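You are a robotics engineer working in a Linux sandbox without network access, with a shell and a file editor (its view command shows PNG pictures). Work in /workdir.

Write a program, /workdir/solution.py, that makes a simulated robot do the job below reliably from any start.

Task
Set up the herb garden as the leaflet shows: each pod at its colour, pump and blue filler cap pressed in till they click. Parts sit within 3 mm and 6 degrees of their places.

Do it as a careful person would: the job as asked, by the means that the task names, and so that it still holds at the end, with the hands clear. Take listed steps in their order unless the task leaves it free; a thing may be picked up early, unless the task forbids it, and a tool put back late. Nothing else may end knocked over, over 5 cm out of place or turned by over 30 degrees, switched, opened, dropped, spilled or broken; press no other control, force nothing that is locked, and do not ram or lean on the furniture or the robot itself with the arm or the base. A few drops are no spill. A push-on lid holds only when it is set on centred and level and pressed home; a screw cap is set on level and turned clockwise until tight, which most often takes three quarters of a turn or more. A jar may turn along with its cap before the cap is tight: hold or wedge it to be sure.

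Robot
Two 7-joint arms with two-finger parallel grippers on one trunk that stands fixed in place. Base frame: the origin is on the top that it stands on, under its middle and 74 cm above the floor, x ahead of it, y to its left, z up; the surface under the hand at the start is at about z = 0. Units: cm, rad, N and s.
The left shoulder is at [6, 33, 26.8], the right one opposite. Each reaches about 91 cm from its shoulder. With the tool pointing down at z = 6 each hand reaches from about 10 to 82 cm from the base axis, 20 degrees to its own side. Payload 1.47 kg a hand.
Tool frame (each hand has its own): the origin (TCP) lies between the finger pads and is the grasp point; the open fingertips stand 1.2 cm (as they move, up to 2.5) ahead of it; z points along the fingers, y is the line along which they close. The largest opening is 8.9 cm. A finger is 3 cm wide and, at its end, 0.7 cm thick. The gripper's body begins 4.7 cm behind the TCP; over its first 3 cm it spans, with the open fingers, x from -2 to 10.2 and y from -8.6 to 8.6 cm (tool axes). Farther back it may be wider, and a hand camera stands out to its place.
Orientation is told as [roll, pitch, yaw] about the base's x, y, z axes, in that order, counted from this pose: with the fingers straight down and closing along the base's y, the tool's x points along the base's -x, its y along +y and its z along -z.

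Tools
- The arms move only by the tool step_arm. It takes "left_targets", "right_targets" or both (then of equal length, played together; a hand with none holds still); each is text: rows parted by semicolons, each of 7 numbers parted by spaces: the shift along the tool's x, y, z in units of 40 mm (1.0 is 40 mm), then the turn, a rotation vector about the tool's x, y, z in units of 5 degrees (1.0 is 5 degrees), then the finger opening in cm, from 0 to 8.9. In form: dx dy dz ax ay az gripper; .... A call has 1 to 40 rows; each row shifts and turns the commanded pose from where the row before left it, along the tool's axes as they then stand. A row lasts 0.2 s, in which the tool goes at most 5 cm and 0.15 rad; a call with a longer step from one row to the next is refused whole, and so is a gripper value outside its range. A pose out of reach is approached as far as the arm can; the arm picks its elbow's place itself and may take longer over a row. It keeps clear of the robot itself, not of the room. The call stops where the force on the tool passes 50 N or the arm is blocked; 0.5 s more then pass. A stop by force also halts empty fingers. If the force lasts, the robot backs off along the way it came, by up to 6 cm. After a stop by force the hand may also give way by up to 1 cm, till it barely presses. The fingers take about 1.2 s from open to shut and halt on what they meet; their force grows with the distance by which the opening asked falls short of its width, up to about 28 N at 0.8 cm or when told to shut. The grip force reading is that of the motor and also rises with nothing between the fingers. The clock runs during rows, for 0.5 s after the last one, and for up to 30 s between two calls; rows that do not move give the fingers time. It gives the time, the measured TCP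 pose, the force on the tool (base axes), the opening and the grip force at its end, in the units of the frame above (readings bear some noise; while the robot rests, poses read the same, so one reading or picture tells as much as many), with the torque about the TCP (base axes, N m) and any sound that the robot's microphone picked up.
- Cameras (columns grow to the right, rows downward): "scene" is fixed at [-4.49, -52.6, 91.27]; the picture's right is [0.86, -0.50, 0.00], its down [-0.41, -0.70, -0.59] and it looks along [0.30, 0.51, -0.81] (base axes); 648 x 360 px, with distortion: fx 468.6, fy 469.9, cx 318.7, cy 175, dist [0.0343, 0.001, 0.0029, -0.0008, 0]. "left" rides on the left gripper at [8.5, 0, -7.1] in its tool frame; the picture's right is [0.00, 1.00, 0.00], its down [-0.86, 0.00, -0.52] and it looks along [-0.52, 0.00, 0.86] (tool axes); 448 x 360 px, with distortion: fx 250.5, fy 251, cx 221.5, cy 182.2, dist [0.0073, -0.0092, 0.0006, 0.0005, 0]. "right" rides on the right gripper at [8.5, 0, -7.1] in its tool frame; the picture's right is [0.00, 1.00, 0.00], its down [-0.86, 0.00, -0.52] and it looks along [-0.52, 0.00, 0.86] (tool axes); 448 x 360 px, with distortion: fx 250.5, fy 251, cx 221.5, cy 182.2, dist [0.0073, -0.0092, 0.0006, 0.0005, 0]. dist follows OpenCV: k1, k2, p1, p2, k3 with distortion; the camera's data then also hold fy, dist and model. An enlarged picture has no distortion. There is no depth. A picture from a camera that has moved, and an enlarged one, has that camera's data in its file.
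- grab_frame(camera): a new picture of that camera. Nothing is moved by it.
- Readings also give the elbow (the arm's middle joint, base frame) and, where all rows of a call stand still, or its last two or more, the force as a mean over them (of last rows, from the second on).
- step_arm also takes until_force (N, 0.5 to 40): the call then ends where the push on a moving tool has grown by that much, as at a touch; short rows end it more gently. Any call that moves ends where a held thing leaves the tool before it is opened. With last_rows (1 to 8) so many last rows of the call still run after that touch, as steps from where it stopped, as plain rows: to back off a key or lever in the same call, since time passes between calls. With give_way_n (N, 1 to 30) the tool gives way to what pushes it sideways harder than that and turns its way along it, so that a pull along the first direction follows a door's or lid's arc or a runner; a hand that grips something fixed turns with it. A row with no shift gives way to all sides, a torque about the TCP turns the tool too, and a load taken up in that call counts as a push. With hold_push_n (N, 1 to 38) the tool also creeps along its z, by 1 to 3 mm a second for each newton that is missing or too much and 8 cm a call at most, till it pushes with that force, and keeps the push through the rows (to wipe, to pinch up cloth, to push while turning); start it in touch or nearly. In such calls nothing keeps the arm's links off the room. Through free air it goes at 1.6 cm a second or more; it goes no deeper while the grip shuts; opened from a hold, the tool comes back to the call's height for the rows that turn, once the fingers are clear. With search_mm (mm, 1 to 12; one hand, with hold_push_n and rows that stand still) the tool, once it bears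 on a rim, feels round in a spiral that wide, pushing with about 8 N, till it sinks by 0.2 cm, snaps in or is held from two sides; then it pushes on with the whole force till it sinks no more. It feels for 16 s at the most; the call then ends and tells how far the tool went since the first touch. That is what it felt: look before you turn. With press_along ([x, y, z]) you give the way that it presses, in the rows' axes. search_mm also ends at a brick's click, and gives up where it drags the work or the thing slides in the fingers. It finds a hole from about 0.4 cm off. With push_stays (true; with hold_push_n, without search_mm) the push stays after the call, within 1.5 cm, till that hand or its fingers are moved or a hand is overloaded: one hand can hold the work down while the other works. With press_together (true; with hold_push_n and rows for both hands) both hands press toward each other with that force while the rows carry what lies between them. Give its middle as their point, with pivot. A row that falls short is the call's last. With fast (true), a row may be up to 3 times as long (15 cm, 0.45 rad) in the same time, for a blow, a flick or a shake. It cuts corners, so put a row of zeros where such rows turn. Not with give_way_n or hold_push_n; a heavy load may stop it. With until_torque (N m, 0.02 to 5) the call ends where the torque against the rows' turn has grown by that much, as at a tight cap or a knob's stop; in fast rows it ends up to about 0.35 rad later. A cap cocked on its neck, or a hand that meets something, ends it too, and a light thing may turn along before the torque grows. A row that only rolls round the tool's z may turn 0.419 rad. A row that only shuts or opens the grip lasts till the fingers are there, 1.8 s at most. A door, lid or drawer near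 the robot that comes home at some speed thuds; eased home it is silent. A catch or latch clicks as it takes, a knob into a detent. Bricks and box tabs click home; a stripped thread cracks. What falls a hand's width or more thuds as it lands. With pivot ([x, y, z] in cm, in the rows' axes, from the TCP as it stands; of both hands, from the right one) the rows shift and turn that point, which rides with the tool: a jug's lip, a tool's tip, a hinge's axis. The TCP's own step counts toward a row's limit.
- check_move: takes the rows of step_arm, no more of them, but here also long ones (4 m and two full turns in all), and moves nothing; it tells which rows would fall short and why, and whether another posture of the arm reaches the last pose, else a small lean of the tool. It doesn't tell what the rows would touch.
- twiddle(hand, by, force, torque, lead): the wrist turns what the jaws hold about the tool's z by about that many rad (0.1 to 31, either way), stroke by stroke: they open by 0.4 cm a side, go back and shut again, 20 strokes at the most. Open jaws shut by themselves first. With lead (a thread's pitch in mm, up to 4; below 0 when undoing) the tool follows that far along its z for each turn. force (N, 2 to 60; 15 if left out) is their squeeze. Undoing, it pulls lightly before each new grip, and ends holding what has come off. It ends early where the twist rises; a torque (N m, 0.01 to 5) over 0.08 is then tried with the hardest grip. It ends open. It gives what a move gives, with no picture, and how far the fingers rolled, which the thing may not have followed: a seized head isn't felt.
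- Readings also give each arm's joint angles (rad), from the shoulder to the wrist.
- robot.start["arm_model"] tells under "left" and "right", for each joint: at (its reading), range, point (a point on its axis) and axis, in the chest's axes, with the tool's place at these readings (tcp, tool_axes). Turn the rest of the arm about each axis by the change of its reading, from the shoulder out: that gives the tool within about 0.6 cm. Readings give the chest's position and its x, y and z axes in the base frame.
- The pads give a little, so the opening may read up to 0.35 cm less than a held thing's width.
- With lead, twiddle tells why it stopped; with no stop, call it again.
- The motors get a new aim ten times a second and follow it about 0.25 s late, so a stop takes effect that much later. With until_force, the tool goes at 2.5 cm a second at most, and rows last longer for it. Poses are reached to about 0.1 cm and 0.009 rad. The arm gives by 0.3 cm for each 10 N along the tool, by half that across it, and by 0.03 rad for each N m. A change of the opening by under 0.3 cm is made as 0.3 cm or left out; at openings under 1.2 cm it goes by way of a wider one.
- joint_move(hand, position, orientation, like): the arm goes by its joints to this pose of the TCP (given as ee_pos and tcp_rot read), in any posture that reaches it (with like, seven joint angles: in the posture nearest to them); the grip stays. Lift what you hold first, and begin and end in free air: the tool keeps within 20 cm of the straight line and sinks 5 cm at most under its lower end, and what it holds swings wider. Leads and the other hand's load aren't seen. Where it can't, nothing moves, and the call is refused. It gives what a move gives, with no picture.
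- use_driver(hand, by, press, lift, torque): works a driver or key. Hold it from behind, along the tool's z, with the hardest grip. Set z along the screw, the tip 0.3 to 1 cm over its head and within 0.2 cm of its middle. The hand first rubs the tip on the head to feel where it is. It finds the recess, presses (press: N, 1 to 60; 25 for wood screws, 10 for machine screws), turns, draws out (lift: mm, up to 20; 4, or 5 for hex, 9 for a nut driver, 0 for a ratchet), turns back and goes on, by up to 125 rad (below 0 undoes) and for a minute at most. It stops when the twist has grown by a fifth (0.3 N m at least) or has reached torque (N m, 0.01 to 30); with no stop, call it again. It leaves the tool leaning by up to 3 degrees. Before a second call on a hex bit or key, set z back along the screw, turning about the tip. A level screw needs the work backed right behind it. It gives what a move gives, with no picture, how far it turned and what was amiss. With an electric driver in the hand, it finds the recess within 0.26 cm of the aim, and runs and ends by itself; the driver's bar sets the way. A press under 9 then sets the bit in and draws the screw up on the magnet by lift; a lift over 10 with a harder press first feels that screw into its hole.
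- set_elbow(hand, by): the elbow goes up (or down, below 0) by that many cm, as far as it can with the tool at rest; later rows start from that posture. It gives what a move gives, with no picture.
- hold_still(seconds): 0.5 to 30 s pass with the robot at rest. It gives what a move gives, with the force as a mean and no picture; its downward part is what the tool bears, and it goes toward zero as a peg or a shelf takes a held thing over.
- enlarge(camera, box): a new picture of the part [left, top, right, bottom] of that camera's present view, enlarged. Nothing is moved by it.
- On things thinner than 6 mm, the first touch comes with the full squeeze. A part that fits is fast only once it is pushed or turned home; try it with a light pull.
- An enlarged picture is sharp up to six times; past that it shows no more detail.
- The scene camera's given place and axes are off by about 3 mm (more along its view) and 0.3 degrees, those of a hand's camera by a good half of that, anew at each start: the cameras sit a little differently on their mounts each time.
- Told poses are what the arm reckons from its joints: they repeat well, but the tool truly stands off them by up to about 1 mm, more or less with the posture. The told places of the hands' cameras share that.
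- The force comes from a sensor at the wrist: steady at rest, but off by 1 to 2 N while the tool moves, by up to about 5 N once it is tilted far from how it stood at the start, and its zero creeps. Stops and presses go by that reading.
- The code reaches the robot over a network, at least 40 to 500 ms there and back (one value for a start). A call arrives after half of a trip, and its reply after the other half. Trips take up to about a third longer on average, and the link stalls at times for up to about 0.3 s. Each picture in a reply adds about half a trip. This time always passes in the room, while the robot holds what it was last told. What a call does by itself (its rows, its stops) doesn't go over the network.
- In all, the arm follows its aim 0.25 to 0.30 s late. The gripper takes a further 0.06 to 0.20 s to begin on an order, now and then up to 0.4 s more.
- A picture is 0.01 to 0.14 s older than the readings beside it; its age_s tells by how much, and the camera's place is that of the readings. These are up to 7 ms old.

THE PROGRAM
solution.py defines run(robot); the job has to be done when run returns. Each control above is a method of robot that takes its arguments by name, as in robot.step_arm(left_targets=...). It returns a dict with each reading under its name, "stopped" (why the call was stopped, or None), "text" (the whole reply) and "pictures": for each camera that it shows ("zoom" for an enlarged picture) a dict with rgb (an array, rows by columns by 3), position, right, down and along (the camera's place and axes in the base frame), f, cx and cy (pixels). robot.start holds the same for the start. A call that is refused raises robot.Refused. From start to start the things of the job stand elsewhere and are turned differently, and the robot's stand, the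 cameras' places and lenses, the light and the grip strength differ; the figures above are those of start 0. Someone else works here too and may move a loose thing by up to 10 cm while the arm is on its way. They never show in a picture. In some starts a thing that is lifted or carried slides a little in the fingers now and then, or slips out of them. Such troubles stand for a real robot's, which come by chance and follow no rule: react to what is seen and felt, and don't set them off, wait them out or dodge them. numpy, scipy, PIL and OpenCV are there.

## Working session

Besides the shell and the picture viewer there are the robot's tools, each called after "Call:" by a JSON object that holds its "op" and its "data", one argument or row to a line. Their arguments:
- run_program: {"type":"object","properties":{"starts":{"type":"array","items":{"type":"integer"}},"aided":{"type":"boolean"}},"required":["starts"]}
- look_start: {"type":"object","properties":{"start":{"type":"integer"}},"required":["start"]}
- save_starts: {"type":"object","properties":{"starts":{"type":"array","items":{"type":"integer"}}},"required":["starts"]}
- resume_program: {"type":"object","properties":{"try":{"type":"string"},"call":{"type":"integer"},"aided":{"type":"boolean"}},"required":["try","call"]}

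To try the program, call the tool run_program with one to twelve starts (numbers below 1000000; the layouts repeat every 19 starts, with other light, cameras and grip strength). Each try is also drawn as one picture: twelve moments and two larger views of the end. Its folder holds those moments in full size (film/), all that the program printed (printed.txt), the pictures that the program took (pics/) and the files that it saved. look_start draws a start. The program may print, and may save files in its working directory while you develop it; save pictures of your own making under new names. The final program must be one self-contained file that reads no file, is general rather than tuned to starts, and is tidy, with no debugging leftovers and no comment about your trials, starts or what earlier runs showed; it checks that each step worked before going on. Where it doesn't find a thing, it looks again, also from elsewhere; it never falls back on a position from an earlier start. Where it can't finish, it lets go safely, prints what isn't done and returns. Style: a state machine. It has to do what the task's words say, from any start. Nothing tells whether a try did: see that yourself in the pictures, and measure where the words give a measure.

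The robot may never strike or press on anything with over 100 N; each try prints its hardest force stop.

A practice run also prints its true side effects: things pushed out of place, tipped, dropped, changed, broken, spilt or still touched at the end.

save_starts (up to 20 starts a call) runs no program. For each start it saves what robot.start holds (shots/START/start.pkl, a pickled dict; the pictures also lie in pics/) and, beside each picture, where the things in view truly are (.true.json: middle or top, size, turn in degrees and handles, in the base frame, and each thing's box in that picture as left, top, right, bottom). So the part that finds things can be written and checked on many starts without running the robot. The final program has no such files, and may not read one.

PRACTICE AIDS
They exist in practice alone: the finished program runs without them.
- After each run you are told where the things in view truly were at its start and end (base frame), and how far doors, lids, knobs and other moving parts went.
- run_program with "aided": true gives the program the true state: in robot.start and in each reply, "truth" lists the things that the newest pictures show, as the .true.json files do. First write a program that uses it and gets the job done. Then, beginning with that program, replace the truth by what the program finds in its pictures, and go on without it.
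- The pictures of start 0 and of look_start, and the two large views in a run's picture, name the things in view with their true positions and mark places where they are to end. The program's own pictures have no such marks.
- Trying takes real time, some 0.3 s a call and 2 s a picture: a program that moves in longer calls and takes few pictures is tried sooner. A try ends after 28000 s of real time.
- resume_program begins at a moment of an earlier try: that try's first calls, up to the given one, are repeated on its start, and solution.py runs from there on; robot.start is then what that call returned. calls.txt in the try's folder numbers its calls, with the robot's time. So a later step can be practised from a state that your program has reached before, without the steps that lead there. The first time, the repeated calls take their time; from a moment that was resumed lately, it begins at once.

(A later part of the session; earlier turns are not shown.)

View /tmp/a.png

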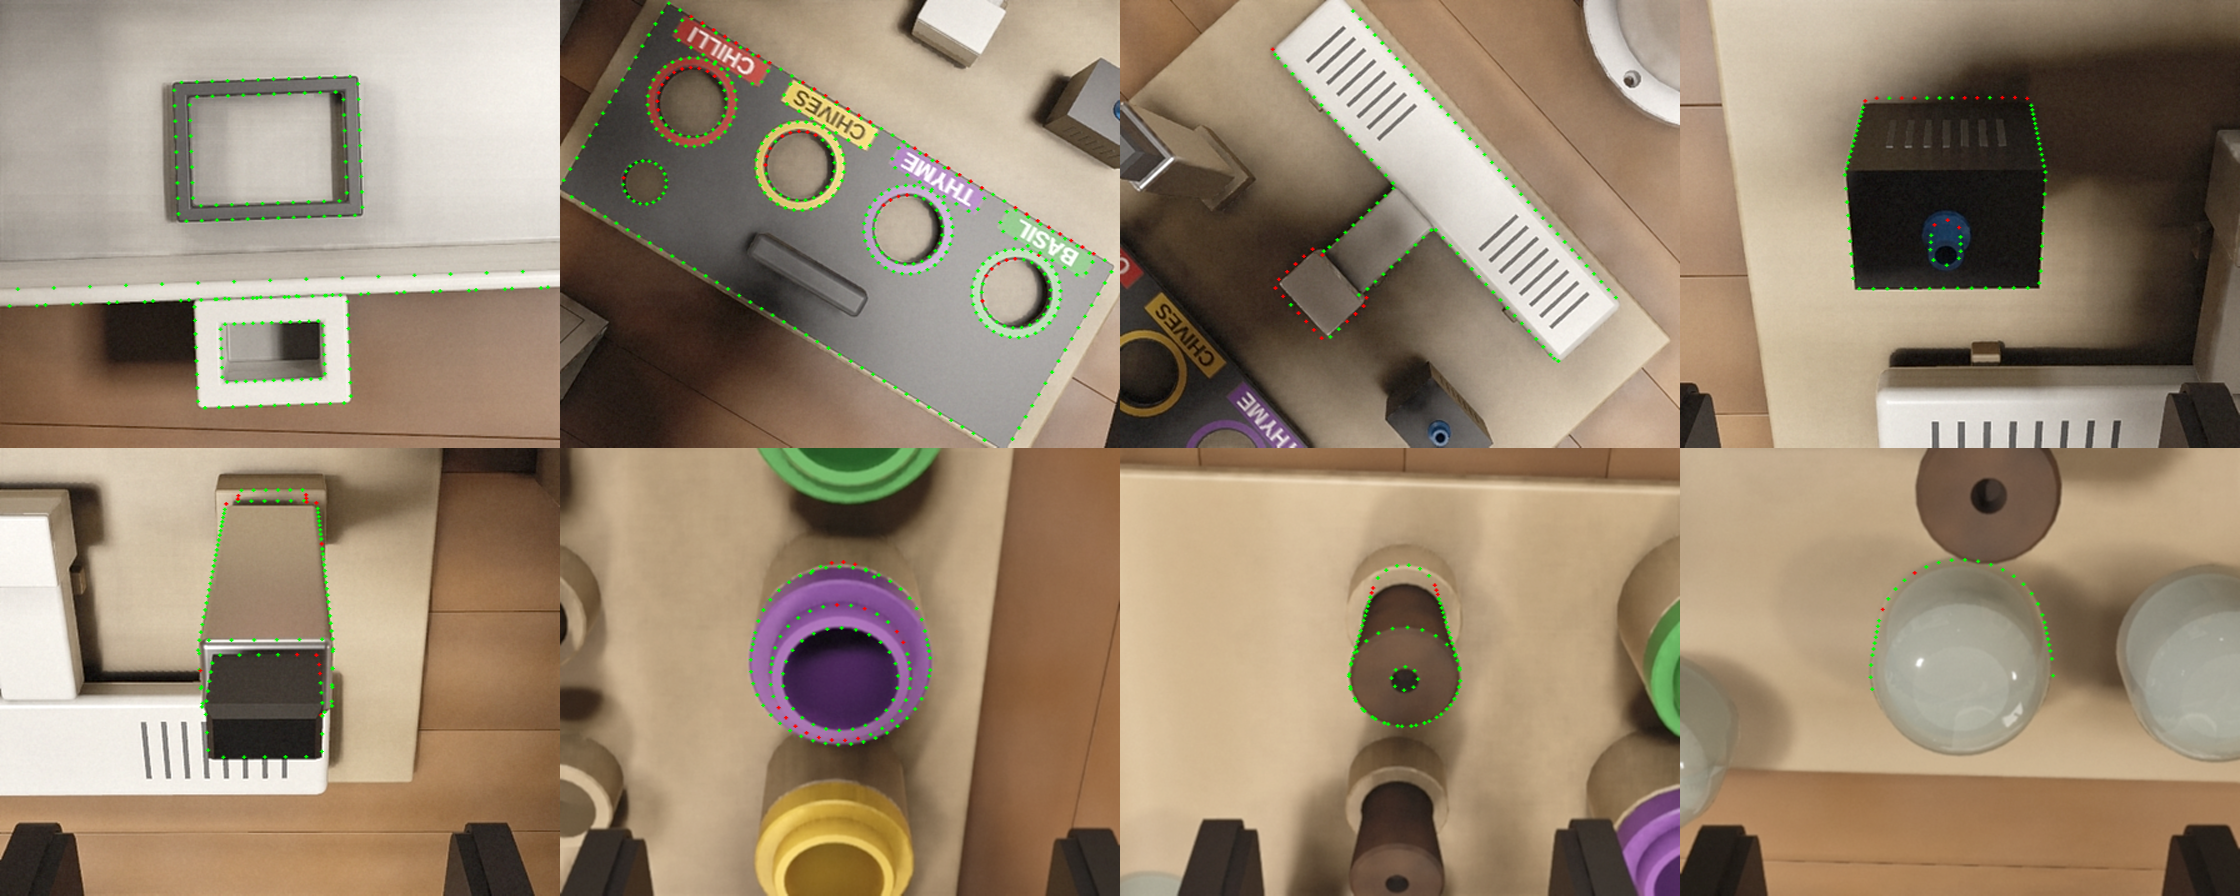

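```bash
cd /workdir && ls dev dev/src runs && wc -l dev/src/*.py
```

```text
dev:
base.py
e1.py
mont.py
src
tools.py
vt.py
x_common.py

dev/src:
a_geom.py
b_arm.py
c_shapes.py
d_vision.py

runs:
002_start4
003_start4
004_start5
005_start5
006_start0
006_start1
006_start2
006_start3
006_start4
006_start5
006_start6
006_start7
006_start8
006_start9
007_start12
   71 dev/src/a_geom.py
   86 dev/src/b_arm.py
  222 dev/src/c_shapes.py
  198 dev/src/d_vision.py
  577 total
```

```bash
cd /workdir/dev && cat src/a_geom.py src/b_arm.py
```

```text
import itertools

import cv2
import numpy as np
from scipy.spatial import ConvexHull
from scipy.spatial.transform import Rotation


# ---------------------------------------------------------------- geometry

UP = np.array([0.0, 0.0, 1.0])
TOOL_DOWN = np.diag([-1.0, 1.0, -1.0])


def unit(v):
    return v / np.maximum(np.linalg.norm(v, axis=-1, keepdims=True), 1e-9)


def wrap(angle):
    return (angle + np.pi) % (2 * np.pi) - np.pi


def turn(vector):
    return Rotation.from_rotvec(vector).as_matrix()


def turn_vector(matrix):
    return Rotation.from_matrix(matrix).as_rotvec()


def turn_between(a, b):
    """The smallest rotation that takes direction a to direction b."""
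    axis = np.cross(a, b)
    return turn(unit(axis) * np.arctan2(np.linalg.norm(axis), a @ b))


def frame(position=(0, 0, 0), axes=np.eye(3)):
    pose = np.eye(4)
    pose[:3, :3], pose[:3, 3] = axes, position
    return pose


def upright(position, yaw=0.0):
    return frame(position, turn(UP * yaw))


def shifted(pose, shift):
    return frame(shift) @ pose


def carry(pose, points):
    return np.asarray(points, float) @ pose[:3, :3].T + pose[:3, 3]


inverse = np.linalg.inv


def split(axes):
    """Yaw and lean (a level rotation vector, applied after the yaw) of a frame."""
    lean = turn_between(UP, axes[:, 2])
    level = lean.T @ axes
    return np.arctan2(level[1, 0], level[0, 0]), turn_vector(lean)


def tilt_of(pose):
    return np.arccos(np.clip(pose[2, 2], -1, 1))


def tool_axes(yaw, pitch=0.0, roll=0.0):
    """Axes of a downward tool; a positive pitch lifts its camera's side."""
    return Rotation.from_euler("xyz", [roll, pitch, yaw]).as_matrix() @ TOOL_DOWN


# ---------------------------------------------------------------- the arms

OPEN = 8.9


class Trouble(Exception):
    """A step did not go as planned; it may be tried again."""


class Arm:
    """Moves one hand along straight lines and keeps its last readings."""

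    def __init__(self, robot, side):
        self.robot, self.side = robot, side
        self.base = np.array(robot.start["arm_model"][side]["point"][0]) * [1, 1, 0]
        self.outward = np.sign(self.base[1])
        self.opening = OPEN
        self.read(robot.start)

    def read(self, reply):
        self.reply = reply
        self.pose = frame(reply[self.side + "_ee_pos"], tool_axes(*reply[self.side + "_tcp_rot"][::-1]))
        self.gap = reply[self.side + "_finger_gap"]
        self.force = np.array(reply[self.side + "_force"])
        self.wrist = reply[self.side + "_joint angles"][6]
        return reply

    def bearing(self, position):
        x, y = (position - self.base)[:2]
        return np.arctan2(y, x)

    def twist(self, pose):
        """The wrist's turn at a pose: 0 with the camera pointing away from the arm's base."""
        yaw, _ = split(pose[:3, :3] @ TOOL_DOWN)
        return wrap(yaw - self.bearing(carry(pose, [0, 0, -24])) - np.pi)

    def swing(self, start, goal):
        """Poses from start to goal that turn the hand the way its wrist allows."""
        (yaw0, lean0), (yaw1, lean1) = split(start[:3, :3] @ TOOL_DOWN), split(goal[:3, :3] @ TOOL_DOWN)
        twist = self.twist(start)
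        if np.allclose(start[:3, :3], self.pose[:3, :3], atol=0.3):
            twist = self.outward * self.wrist + wrap(twist - self.outward * self.wrist)
        sweep = self.twist(goal) - twist + self.bearing(goal[:3, 3]) - self.bearing(start[:3, 3])
        sweep += wrap(yaw1 - yaw0 - sweep)
        count = int(max(abs(sweep), np.linalg.norm(lean1 - lean0)) / 0.4) + 1
        return [frame(start[:3, 3] + s * (goal[:3, 3] - start[:3, 3]),
                      turn(lean0 + s * (lean1 - lean0)) @ tool_axes(yaw0 + s * sweep))
                for s in np.arange(1, count + 1) / count]

    def rows(self, way, stride, angle):
        rows, here = [], self.pose
        for goal in way:
            shift, spin = goal[:3, 3] - here[:3, 3], turn_vector(here[:3, :3].T @ goal[:3, :3])
            count = int(max(np.linalg.norm(shift) / stride, np.linalg.norm(spin) / angle)) + 1
            for k in range(count):
                axes = here[:3, :3] @ turn(spin * k / count)
                row = [*(axes.T @ shift / count / 4), *(np.degrees(spin) / count / 5), self.opening]
                rows.append(" ".join(f"{v:.5f}" for v in row))
            here = goal
        return rows

    def send(self, rows, **options):
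        for k in range(0, len(rows), 40):
            reply = self.read(self.robot.step_arm(**{self.side + "_targets": ";".join(rows[k:k + 40])}, **options))
            if reply["stopped"]:
                break
        return reply

    def reaches(self, way):
        try:
            reply = self.robot.check_move(**{self.side + "_targets": ";".join(self.rows(way, 200, 3))})
        except self.robot.Refused:
            return False
        return "fall short" not in reply["text"]

    def follow(self, way, stride=4.0, **options):
        return self.send(self.rows(way, stride, 0.14), **options)

    def rest(self, count=1):
        return [f"0 0 0 0 0 0 {self.opening:.3f}"] * count

    def set_opening(self, opening):
        self.opening = float(np.clip(opening, 0, OPEN))
        return self.send(self.rest())
```

```bash
cd /workdir/dev && cat src/c_shapes.py src/d_vision.py
```

```text
# ---------------------------------------------------------------- shapes of the things

MOST_PLANES = 14


def spaced(a, b, step):
    count = max(int(np.linalg.norm(np.subtract(b, a)) / step), 2)
    return np.linspace(a, b, 2 * count + 1)[1::2]


def circle(radius, z, count, centre=(0, 0)):
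    angles = np.arange(count) * 2 * np.pi / count
    return np.stack([centre[0] + radius * np.cos(angles), centre[1] + radius * np.sin(angles), np.full(count, z)], 1)


class Shape:
    """A thing as convex solids, with the edges and the colours that a camera sees on it."""

    def __init__(self, step=0.3):
        self.step = step
        self.planes = np.zeros((0, MOST_PLANES, 4))
        self.skin = np.zeros((0, 3))
        self.hulls = []
        self.points, self.tangents = np.zeros((0, 3)), np.zeros((0, 3))
        self.patches = {}

    def solid(self, planes, skin, hull):
        padding = np.tile(planes[-1], (MOST_PLANES - len(planes), 1))
        self.planes = np.concatenate([self.planes, [np.vstack([planes, padding])]])
        self.skin = np.vstack([self.skin, skin])
        if hull is not None:
            self.hulls.append(hull)
        return self

    def box(self, xs, ys, zs, bevel=0.0, outline=True):
        low, high = np.array([xs, ys, zs], float).T
        planes = np.vstack([np.c_[np.eye(3), -high], np.c_[-np.eye(3), low]])
        counts = np.ceil((high - low) / max(2 * self.step, 0.7)).astype(int) + 1
        grid = np.array(list(itertools.product(*map(np.linspace, low, high, counts))))
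        skin = grid[(np.isclose(grid, low) | np.isclose(grid, high)).any(1)]
        signs = np.array(list(itertools.product((-1, 1), repeat=3)))
        ball = unit(np.array([p for p in itertools.product((0, 1), repeat=3) if any(p)], float))
        hull = (low + high) / 2 + signs[:, None] * ((high - low) / 2 - bevel + bevel * ball)
        return self.solid(planes, skin, hull.reshape(-1, 3) if outline else None)

    def turned(self, profile, centre=(0, 0), outline=True):
        """A convex solid of revolution through the (radius, z) pairs of the profile."""
        radii, heights = np.array(profile, float).T
        slope = (radii[-1] - radii[0]) / (heights[-1] - heights[0]) if len(profile) == 2 else 0.0
        foot = radii[0] if len(profile) == 2 else radii.max()
        sides = circle(1, -slope, MOST_PLANES - 2)
        offsets = slope * heights[0] - 0.97 * foot - sides[:, :2] @ centre
        planes = np.vstack([np.c_[sides, offsets], [0, 0, 1, -heights[-1]], [0, 0, -1, heights[0]]])
        skin = [circle(np.interp(z, heights, radii), z, 16, centre) for z in np.linspace(heights[0], heights[-1], 4)]
        hull = np.vstack([circle(r, z, 36, centre) for r, z in profile])
        return self.solid(planes, np.vstack(skin), hull if outline else None)

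    def edge(self, points, tangents):
        self.points = np.vstack([self.points, points])
        self.tangents = np.vstack([self.tangents, unit(np.broadcast_to(tangents, np.shape(points)))])
        return self

    def line(self, a, b, step=None):
        return self.edge(spaced(a, b, step or self.step), np.subtract(b, a))

    def rectangle(self, xs, ys, z, step=None):
        corners = [(xs[0], ys[0], z), (xs[1], ys[0], z), (xs[1], ys[1], z), (xs[0], ys[1], z)]
        for a, b in zip(corners, corners[1:] + corners[:1]):
            self.line(a, b, step)
        return self

    def ring(self, radius, z, centre=(0, 0), step=None):
        count = max(int(2 * np.pi * radius / (step or self.step)), 8)
        return self.edge(circle(radius, z, count, centre), np.cross(UP, circle(1, 0, count)))

    def patch(self, colour, points):
        self.patches[colour] = np.vstack([self.patches.get(colour, np.zeros((0, 3))), points])
        return self

    def add(self, other, pose=np.eye(4)):
        self.planes = np.concatenate([self.planes, other.planes @ inverse(pose)])
        self.skin = np.vstack([self.skin, carry(pose, other.skin)])
        self.hulls += [carry(pose, hull) for hull in other.hulls]
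        self.edge(carry(pose, other.points), other.tangents @ pose[:3, :3].T)
        for colour, points in other.patches.items():
            self.patch(colour, carry(pose, points))
        return self

    def heights(self, points):
        """How far each point is outside each face of each solid."""
        return (points @ self.planes[..., :3].reshape(-1, 3).T).reshape(len(points), -1, MOST_PLANES) + self.planes[..., 3]

    def distance(self, points):
        return self.heights(points).max(2).min(1)

    def hides(self, points, eye, margin):
        """Which points the solids, grown by the margin, hide from the eye."""
        start = self.heights(points) - margin
        slope = self.heights(eye[None]) - margin - start
        crossing = -start / np.where(np.abs(slope) < 1e-9, 1e-9, slope)
        enters = np.where(slope < 0, crossing, 0).max(2)
        leaves = np.where(slope >= 0, crossing, 1).min(2)
        return (np.maximum(enters, 0) < np.minimum(leaves, 1)).any(1)


def span(half, middle=0.0):
    return middle - half, middle + half


def grid(xs, ys, zs):
    return np.array(list(itertools.product(np.atleast_1d(xs), np.atleast_1d(ys), np.atleast_1d(zs))), float)


BOARD_TOP = 0.8
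TANK_TOP = 7.2
SEAT = np.array([0.0, 1.8, 0.3])
SOCKET_Y = 6.2
DECK_THICKNESS = 0.4
HOLES = {"green": (-8.7, -1.6), "purple": (-2.9, -1.6), "yellow": (2.9, -1.6), "red": (8.7, -1.6)}
FILLER = (8.7, 2.7)
HANDLE_Y = 2.6
LAMP_Y = -7.8


def tank_shape():
    """Origin under the middle of the trough; the post's socket is toward +y."""
    shape = Shape(0.8)
    for side in (-1, 1):
        shape.box(span(12), span(0.2, side * 4.8), (0, TANK_TOP), outline=False)
        shape.box(span(0.2, side * 11.8), span(5), (0, TANK_TOP), outline=False)
    shape.box(span(12), span(5), (0, SEAT[2]), outline=False)
    shape.box(span(1.7), span(1.2, SOCKET_Y), (4.0, TANK_TOP), outline=False)
    shape.hulls.append(Shape().box(span(12), span(5), (0, TANK_TOP), bevel=0.1).hulls[0])
    shape.rectangle(span(12), span(5), TANK_TOP).rectangle(span(11.62), span(4.62), TANK_TOP)
    shape.rectangle(span(1.7), span(1.2, SOCKET_Y), TANK_TOP, 0.3)
    shape.rectangle(span(1.14), span(0.64, SOCKET_Y), TANK_TOP, 0.2)
    shape.rectangle(span(2.45), span(1.85, SEAT[1]), 1.2, 0.4).rectangle(span(2.05), span(1.45, SEAT[1]), 1.2, 0.4)
    shape.patch("white", grid(np.linspace(-11, 11, 8), (-4.8, 4.8), TANK_TOP))
    return shape.patch("white", grid((-1.4, -0.5, 0.5, 1.4), (5.3, 7.1), TANK_TOP))


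def pump_shape():
    """Origin under the body; the grille faces -y."""
    shape = Shape().box(span(2), span(1.4), (0, 4.4), bevel=0.15).turned([(0.3, 4.4), (0.3, 5.2)])
    shape.patch("dark", grid((-1.5, 0, 1.5), (-1.41, 1.41), (0.5, 3.8)))
    shape.patch("dark", grid((-2.01, 2.01), (-0.8, 0.8), (0.8, 2.2, 3.6)))
    shape.patch("dark", grid((-1.5, 1.5), (-0.8, 0.8), (-0.01, 4.41)))
    return shape.patch("blue", np.vstack([circle(0.31, 4.85, 6), circle(0.25, 5.21, 4)]))


def deck_shape():
    """Origin on the underside of the plate, where it meets the tank's rim."""
    top = DECK_THICKNESS
    shape = Shape(0.6).box(span(12), span(5), (0, top), bevel=0.05)
    shape.box(span(11.5), span(4.5), (-0.6, 0), outline=False)
    shape.box(span(2.8), span(0.6, HANDLE_Y), (top, 2.9), outline=False)
    shape.ring(1.0, top, FILLER, 0.3)
    for colour, (x, y) in HOLES.items():
        shape.ring(2.05, top, (x, y), 0.4).ring(1.6, top, (x, y), 0.4).rectangle(span(2.3, x), (-4.92, -3.76), top)
        shape.patch(colour, circle(1.83, top, 10, (x, y)))
    return shape.patch("grey", grid((-11, -8, -5, 5, 6.5, 11), (1.5, 4.2), top))


def pod_shape(colour):
    shape = Shape().turned([(1.13, 0), (1.5, 2.7)]).turned([(2, 2.7), (2, 3.7)]).turned([(1.52, 3.7), (1.52, 4.3)])
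    shape.ring(1.25, 4.3)
    return shape.patch(colour, np.vstack([circle(1.8, 3.71, 12), circle(1.38, 4.31, 8), circle(2.0, 3.2, 12)]))


def cone_shape():
    shape = Shape().turned([(0.83, 0), (1.18, 4.6)]).ring(0.28, 4.6).ring(1.18, 4.6)
    return shape.patch("peat", np.vstack([circle(0.75, 4.61, 10), circle(1.12, 3.6, 8), circle(0.98, 1.8, 8)]))


def dome_shape():
    shape = Shape().turned([(2, 0), (2, 1.9), (1.9, 2.3), (1.6, 2.7), (1.0, 2.95), (0.3, 3.0)])
    return shape.patch("glass", np.vstack([circle(1.2, 3.01, 10), circle(2.0, 1.3, 12), circle(1.2, -0.01, 10)]))


def cap_shape():
    shape = Shape(0.2).turned([(0.95, 0), (0.95, 0.6)]).turned([(1.38, 0.6), (1.38, 2.0)])
    return shape.patch("blue", np.vstack([circle(0.8, 2.01, 8), circle(1.4, 1.3, 12), circle(0.6, -0.01, 6)]))


def post_shape():
    shape = Shape(0.4).box(span(1.4), span(0.9), (2.2, 12.2), bevel=0.15)
    for heights in ((0, 2.2), (12.2, 14.4)):
        shape.box(span(1.1), span(0.6), heights, bevel=0.1)
    shape.rectangle(span(1.4), span(0.9), 12.2)
    return shape.patch("grey", np.vstack([grid((-0.6, 0.6), (-0.61, 0.61), 13.3), grid((-0.6, 0, 0.6), 0, 14.41)]))


def hood_shape():
    """Origin under the middle of its socket; the lamp lies toward -y."""
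    shape = Shape(0.5).box(span(10), span(2, LAMP_Y), (0, 1.4), bevel=0.35)
    shape.box(span(1.3), (LAMP_Y + 1.9, -1.1), (0, 1.4), bevel=0.15).box(span(1.7), span(1.2), (0, 2.9), bevel=0.1)
    for x in 3.55 + 0.71 * np.arange(8):
        for side in (-1, 1):
            shape.line((side * x, LAMP_Y - 1.2, 1.4), (side * x, LAMP_Y + 1.2, 1.4), 1.0) if False else None
    shape.patch("white", grid((-9.3, -2, 0, 2, 9.3), (LAMP_Y - 1, LAMP_Y + 1), 1.41))
    return shape.patch("white", np.vstack([grid(0, (-5, -3), 1.41), grid((-1, 1), 0, 2.91)]))


def finger_tip(gap):
    """How far the fingertips stand ahead of the TCP; the linkage draws them back as it opens."""
    return np.interp(gap, (0, 2, 4, 6, 7.5, 8.9), (2.5, 2.55, 2.45, 2.15, 1.75, 1.2))


def hand_shape(gap):
    """The gripper, its camera and the wrist in the tool's frame."""
    shape, tip = Shape(0.2), finger_tip(gap)
    for side in (-1, 1):
        for half_width, inner, outer, low, high in ((1.5, 0, 0.7, 3.7, 0), (1.5, 0.7, 1.4, 5, 1.1),
                                                    (1.3, 0, 2.2, 6, 4), (0.8, 0, 4.6, 8.5, 5.5)):
            ys = sorted((side * (gap / 2 + inner), side * (gap / 2 + outer)))
            shape.box(span(half_width), ys, (tip - low, tip - high), outline=False)
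    shape.step = 0.6
    shape.box(span(2.4), span(5.3), (-9, -4.6), outline=False).box(span(3.8), span(5.3), (-15.5, -9), outline=False)
    shape.box((7.6, 10.6), span(1.4), (-10, -6.4), outline=False).box((3, 8), span(0.6), (-13, -9), outline=False)
    return shape.turned([(5.5, -30), (5.5, -15.5)], outline=False)


# ---------------------------------------------------------------- seeing

# Ranges of warmth (log red/blue), greenness (log green over the other two) and brightness.
COLOURS = {
    "green": ((-0.3, 0.42), (0.12, 2), (15, 255)),
    "purple": ((-0.6, 0.28), (-2, -0.11), (12, 255)),
    "yellow": ((0.36, 3), (0.11, 2), (25, 255)),
    "red": ((0.33, 3), (-2, -0.13), (15, 255)),
    "blue": ((-3, -0.25), (-0.2, 0.6), (8, 255)),
    "white": ((-0.2, 0.27), (-0.08, 0.08), (105, 300)),
    "glass": ((-0.2, 0.24), (-0.01, 0.13), (45, 300)),
    "grey": ((-0.22, 0.2), (-0.08, 0.08), (-50, 190)),
    "dark": ((-0.25, 0.25), (-0.08, 0.08), (-50, 125)),
    "peat": ((0.15, 0.8), (-0.12, 0.03), (-50, 92)),
    "board": ((0.2, 0.58), (0.0, 0.12), (70, 300)),
}
COLOUR_SOFTNESS = (0.04, 0.015, 7.0)
ANGLE_BINS = 12


def sample(image, pixels):
    pixels = pixels.astype(np.float32).reshape(-1, pixels.shape[-2], 2)
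    return cv2.remap(image, pixels, None, cv2.INTER_LINEAR)


class View:
    """A picture without distortion, the place it was taken from, and what stood in its way."""

    def __init__(self, rgb, camera, focal, centre, blockers):
        self.rgb, self.camera, self.focal, self.centre, self.blockers = rgb, camera, focal, np.array(centre), blockers
        self.eye = camera[:3, 3]
        self.size = np.array(rgb.shape[1::-1])
        self.likeness = {}
        lab = cv2.GaussianBlur(cv2.cvtColor(rgb.astype(np.float32) / 255, cv2.COLOR_RGB2Lab), (0, 0), 0.9)
        gain = 50 / (cv2.GaussianBlur(lab[..., :1], (0, 0), 4)[..., None] + 15) * [1, 1.6, 1.6]
        dx, dy = (cv2.Sobel(lab, cv2.CV_32F, *order) / 8 * gain for order in ((1, 0), (0, 1)))
        self.structure = np.stack([(dx * dx).sum(2), (dx * dy).sum(2), (dy * dy).sum(2)], 2).astype(np.float32)
        self.grain = 0.5 + 1.5 * np.sqrt(np.percentile(self.structure[..., 0] + self.structure[..., 2], 35))

    def reduced(self, factor):
        size = np.round(self.size / max(factor, 1)).astype(int)
        scale = size / self.size
        return View(cv2.resize(self.rgb, tuple(size), interpolation=cv2.INTER_AREA), self.camera,
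                    self.focal * scale.mean(), (self.centre + 0.5) * scale - 0.5, self.blockers)

    def project(self, points):
        local = (points - self.eye) @ self.camera[:3, :3]
        depth = np.maximum(local[..., 2:], 1e-3)
        return self.centre + self.focal * local[..., :2] / depth, depth[..., 0]

    def point_at(self, pixel, z):
        ray = self.camera[:3, :3] @ [*(np.subtract(pixel, self.centre) / self.focal), 1]
        return self.eye + ray * (z - self.eye[2]) / min(ray[2], -1e-3)

    def shows(self, points):
        pixels, _ = self.project(points)
        shown = ((pixels > 2) & (pixels < self.size - 3)).all(1)
        if len(self.blockers.planes):
            shown[shown] = ~self.blockers.hides(points[shown], self.eye, 0.08)
        return shown

    def colour(self, name):
        """How well each pixel matches a colour, from 0 to 1."""
        if name not in self.likeness:
            smooth = cv2.GaussianBlur(self.rgb.astype(np.float32), (0, 0), 0.8)
            red, green, blue = np.moveaxis(np.log(smooth + 8), 2, 0)
            like = 1.0
            for value, (low, high), soft in zip((red - blue, green - (red + blue) / 2, smooth.mean(2)),
                                                COLOURS[name], COLOUR_SOFTNESS):
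                like = like * (0.5 + 0.5 * np.tanh(np.minimum(value - low, high - value) / soft / 2))
            self.likeness[name] = like.astype(np.float32)
        return self.likeness[name]

    def edge_strength(self, structure, nx, ny):
        """How strongly the picture changes along a normal and not across it."""
        xx, xy, yy = np.moveaxis(structure, -1, 0)
        along = np.maximum(xx * nx * nx + 2 * xy * nx * ny + yy * ny * ny, 0)
        return np.maximum(np.sqrt(along) - np.sqrt(np.maximum(xx + yy - along, 0)), 0)

    def clearness(self, strength):
        return strength ** 2 / (strength ** 2 + self.grain ** 2)


def edges_seen(shape, pose, view):
    """Points on the shape's lines and outlines that it turns to the camera, with their normals in the picture."""
    points, tangents = [shape.points], [shape.tangents]
    for hull in shape.hulls:
        pixels, _ = view.project(carry(pose, hull))
        loop = hull[cv2.convexHull(pixels.astype(np.float32), returnPoints=False)[:, 0]]
        sides = np.roll(loop, -1, 0) - loop
        lengths = np.linalg.norm(sides, axis=1)
        ends = np.cumsum(lengths)
        marks = np.arange(shape.step / 2, ends[-1], shape.step)
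        k = np.searchsorted(ends, marks)
        points.append(loop[k] + sides[k] * (1 - (ends[k] - marks) / lengths[k])[:, None])
        tangents.append(unit(sides[k]))
    points, tangents = np.vstack(points), np.vstack(tangents)
    facing = ~shape.hides(points, carry(inverse(pose), view.eye), -0.07)
    points, tangents = carry(pose, points[facing]), tangents[facing] @ pose[:3, :3].T
    pixels, depth = view.project(points)
    along = (view.project(points + 0.01 * tangents)[0] - pixels) * depth[:, None] / view.focal / 0.01
    keep = np.linalg.norm(along, axis=1) > 0.25
    return points[keep], unit(along[keep][:, ::-1] * [1, -1])


def patches_seen(shape, pose, view):
    eye = carry(inverse(pose), view.eye)
    return {colour: carry(pose, points[~shape.hides(points, eye, -0.07)]) for colour, points in shape.patches.items()}


def match(shape, poses, view, reach, count):
    """Slide the shape, from each pose, up to reach cm over the picture; return the best placings."""
    pixel_size = np.linalg.norm(poses[0][:3, 3] - view.eye) / view.focal
    small = view.reduced(max(0.45 * shape.step, 0.14) / pixel_size)
    margin = int(reach / pixel_size * small.focal / view.focal) + 1
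    angles = np.arange(ANGLE_BINS) * np.pi / ANGLE_BINS
    layers = [small.clearness(small.edge_strength(small.structure, np.cos(a), np.sin(a)) / 2) for a in angles]
    layers = np.array(layers + [small.colour(colour) for colour in shape.patches], np.float32)
    layers = np.pad(layers, ((0, 0), (2 * margin + 1,) * 2, (2 * margin + 1,) * 2))
    windows = np.lib.stride_tricks.sliding_window_view(layers, (2 * margin + 1,) * 2, axis=(1, 2))

    def mean_over(points, layer):
        corner = np.round(small.project(points)[0]).astype(int) + margin + 1
        inside = ((corner >= 0) & (corner < windows.shape[:0:-1][2:])).all(1)
        layer = np.broadcast_to(layer, len(points))
        return windows[layer[inside], corner[inside, 1], corner[inside, 0]].sum(0) / max(len(points), 1)

    found = []
    for pose in poses:
        points, normals = edges_seen(shape, pose, small)
        bins = np.round(np.arctan2(normals[:, 1], normals[:, 0]) / np.pi * ANGLE_BINS).astype(int) % ANGLE_BINS
        score = mean_over(points, bins)
        for k, points in enumerate(patches_seen(shape, pose, small).values()):
            score = score + 0.5 * mean_over(points, ANGLE_BINS + k) / len(shape.patches)
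        row, column = np.unravel_index(score.argmax(), score.shape)
        middle = carry(pose, shape.skin.mean(0))
        moved = small.point_at(small.project(middle)[0] + [column - margin, row - margin], middle[2])
        found.append((score[row, column], shifted(pose, moved - middle)))
    return [pose for _, pose in sorted(found, key=lambda pair: -pair[0])[:count]]


def edge_offsets(shape, pose, view, spread):
    """For each visible edge point: where it is, how it bears on the picture, how far off an edge lies, how surely."""
    points, normals = edges_seen(shape, pose, view)
    shown = view.shows(points)
    points, normals = points[shown], normals[shown]
    if not len(points):
        return points, points, np.zeros(0), np.zeros(0)
    pixels, depth = view.project(points)
    pixel_size = depth[:, None] / view.focal
    spread = np.maximum(spread, 0.8 * pixel_size)
    reach = int(np.median(2.5 * spread / pixel_size)) + 2
    steps = np.arange(-reach, reach + 1)
    structure = sample(view.structure, pixels[:, None] + steps[:, None] * normals[:, None])
    strength = view.edge_strength(structure, normals[:, :1], normals[:, 1:])
    before, here, after = strength[:, :-2], strength[:, 1:-1], strength[:, 2:]
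    peaks = (here > before) & (here >= after)
    offsets = (steps[1:-1] + peaks * (after - before) / np.maximum(4 * here - 2 * before - 2 * after, 1e-6)) * pixel_size
    weights = peaks * view.clearness(here) * np.exp(-0.5 * (offsets / spread) ** 2)
    pulls = weights * np.sqrt(here) + 1e-9
    slant = ((pixels - view.centre) * normals).sum(1) / view.focal
    bearing = np.c_[normals, -slant] @ view.camera[:3, :3].T
    return points, bearing, (pulls * offsets).sum(1) / pulls.sum(1), weights.max(1)


def refine(shape, pose, views, doubt, axes=np.eye(3), spreads=(0.25, 0.15, 0.1, 0.06, 0.04, 0.03)):
    """Pull the pose onto the edges in the views. doubt: how far it may shift (cm) and turn (rad) along the axes."""
    local_middle = shape.skin.mean(0)
    basis = np.kron(np.eye(2), axes)
    stiffness = basis @ np.diag(1 / np.square(doubt)) @ basis.T
    start = pose
    for spread in np.repeat(spreads, 2):
        middle = carry(pose, local_middle)
        gone = np.r_[middle - carry(start, local_middle), turn_vector(pose[:3, :3] @ start[:3, :3].T)]
        normal, pull = stiffness.copy(), -stiffness @ gone
        for view in views:
            points, bearing, offsets, weights = edge_offsets(shape, pose, view, spread)
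            jacobian = np.c_[bearing, np.cross(points - middle, bearing)]
            weights = weights * min(1, 40 / max(len(points), 1)) / (0.03 + 0.3 * spread) ** 2
            normal += jacobian.T @ (jacobian * weights[:, None])
            pull += jacobian.T @ (offsets * weights)
        step = np.linalg.solve(normal, pull)
        pose = frame(middle + step[:3], turn(step[3:])) @ frame(-middle) @ pose
    return pose


def rate(shape, pose, views):
    """The share of the visible edges that the views bear out, and how well the colours agree."""
    edges = np.concatenate([edge_offsets(shape, pose, view, 0.06)[3] for view in views])
    colours = {}
    for view in views:
        for colour, points in patches_seen(shape, pose, view).items():
            points = points[view.shows(points)]
            if len(points):
                colours.setdefault(colour, []).extend(sample(view.colour(colour), view.project(points)[0])[0])
    return edges.sum() / max(len(edges), 20), np.mean([np.mean(v) for v in colours.values()] or [0])
```

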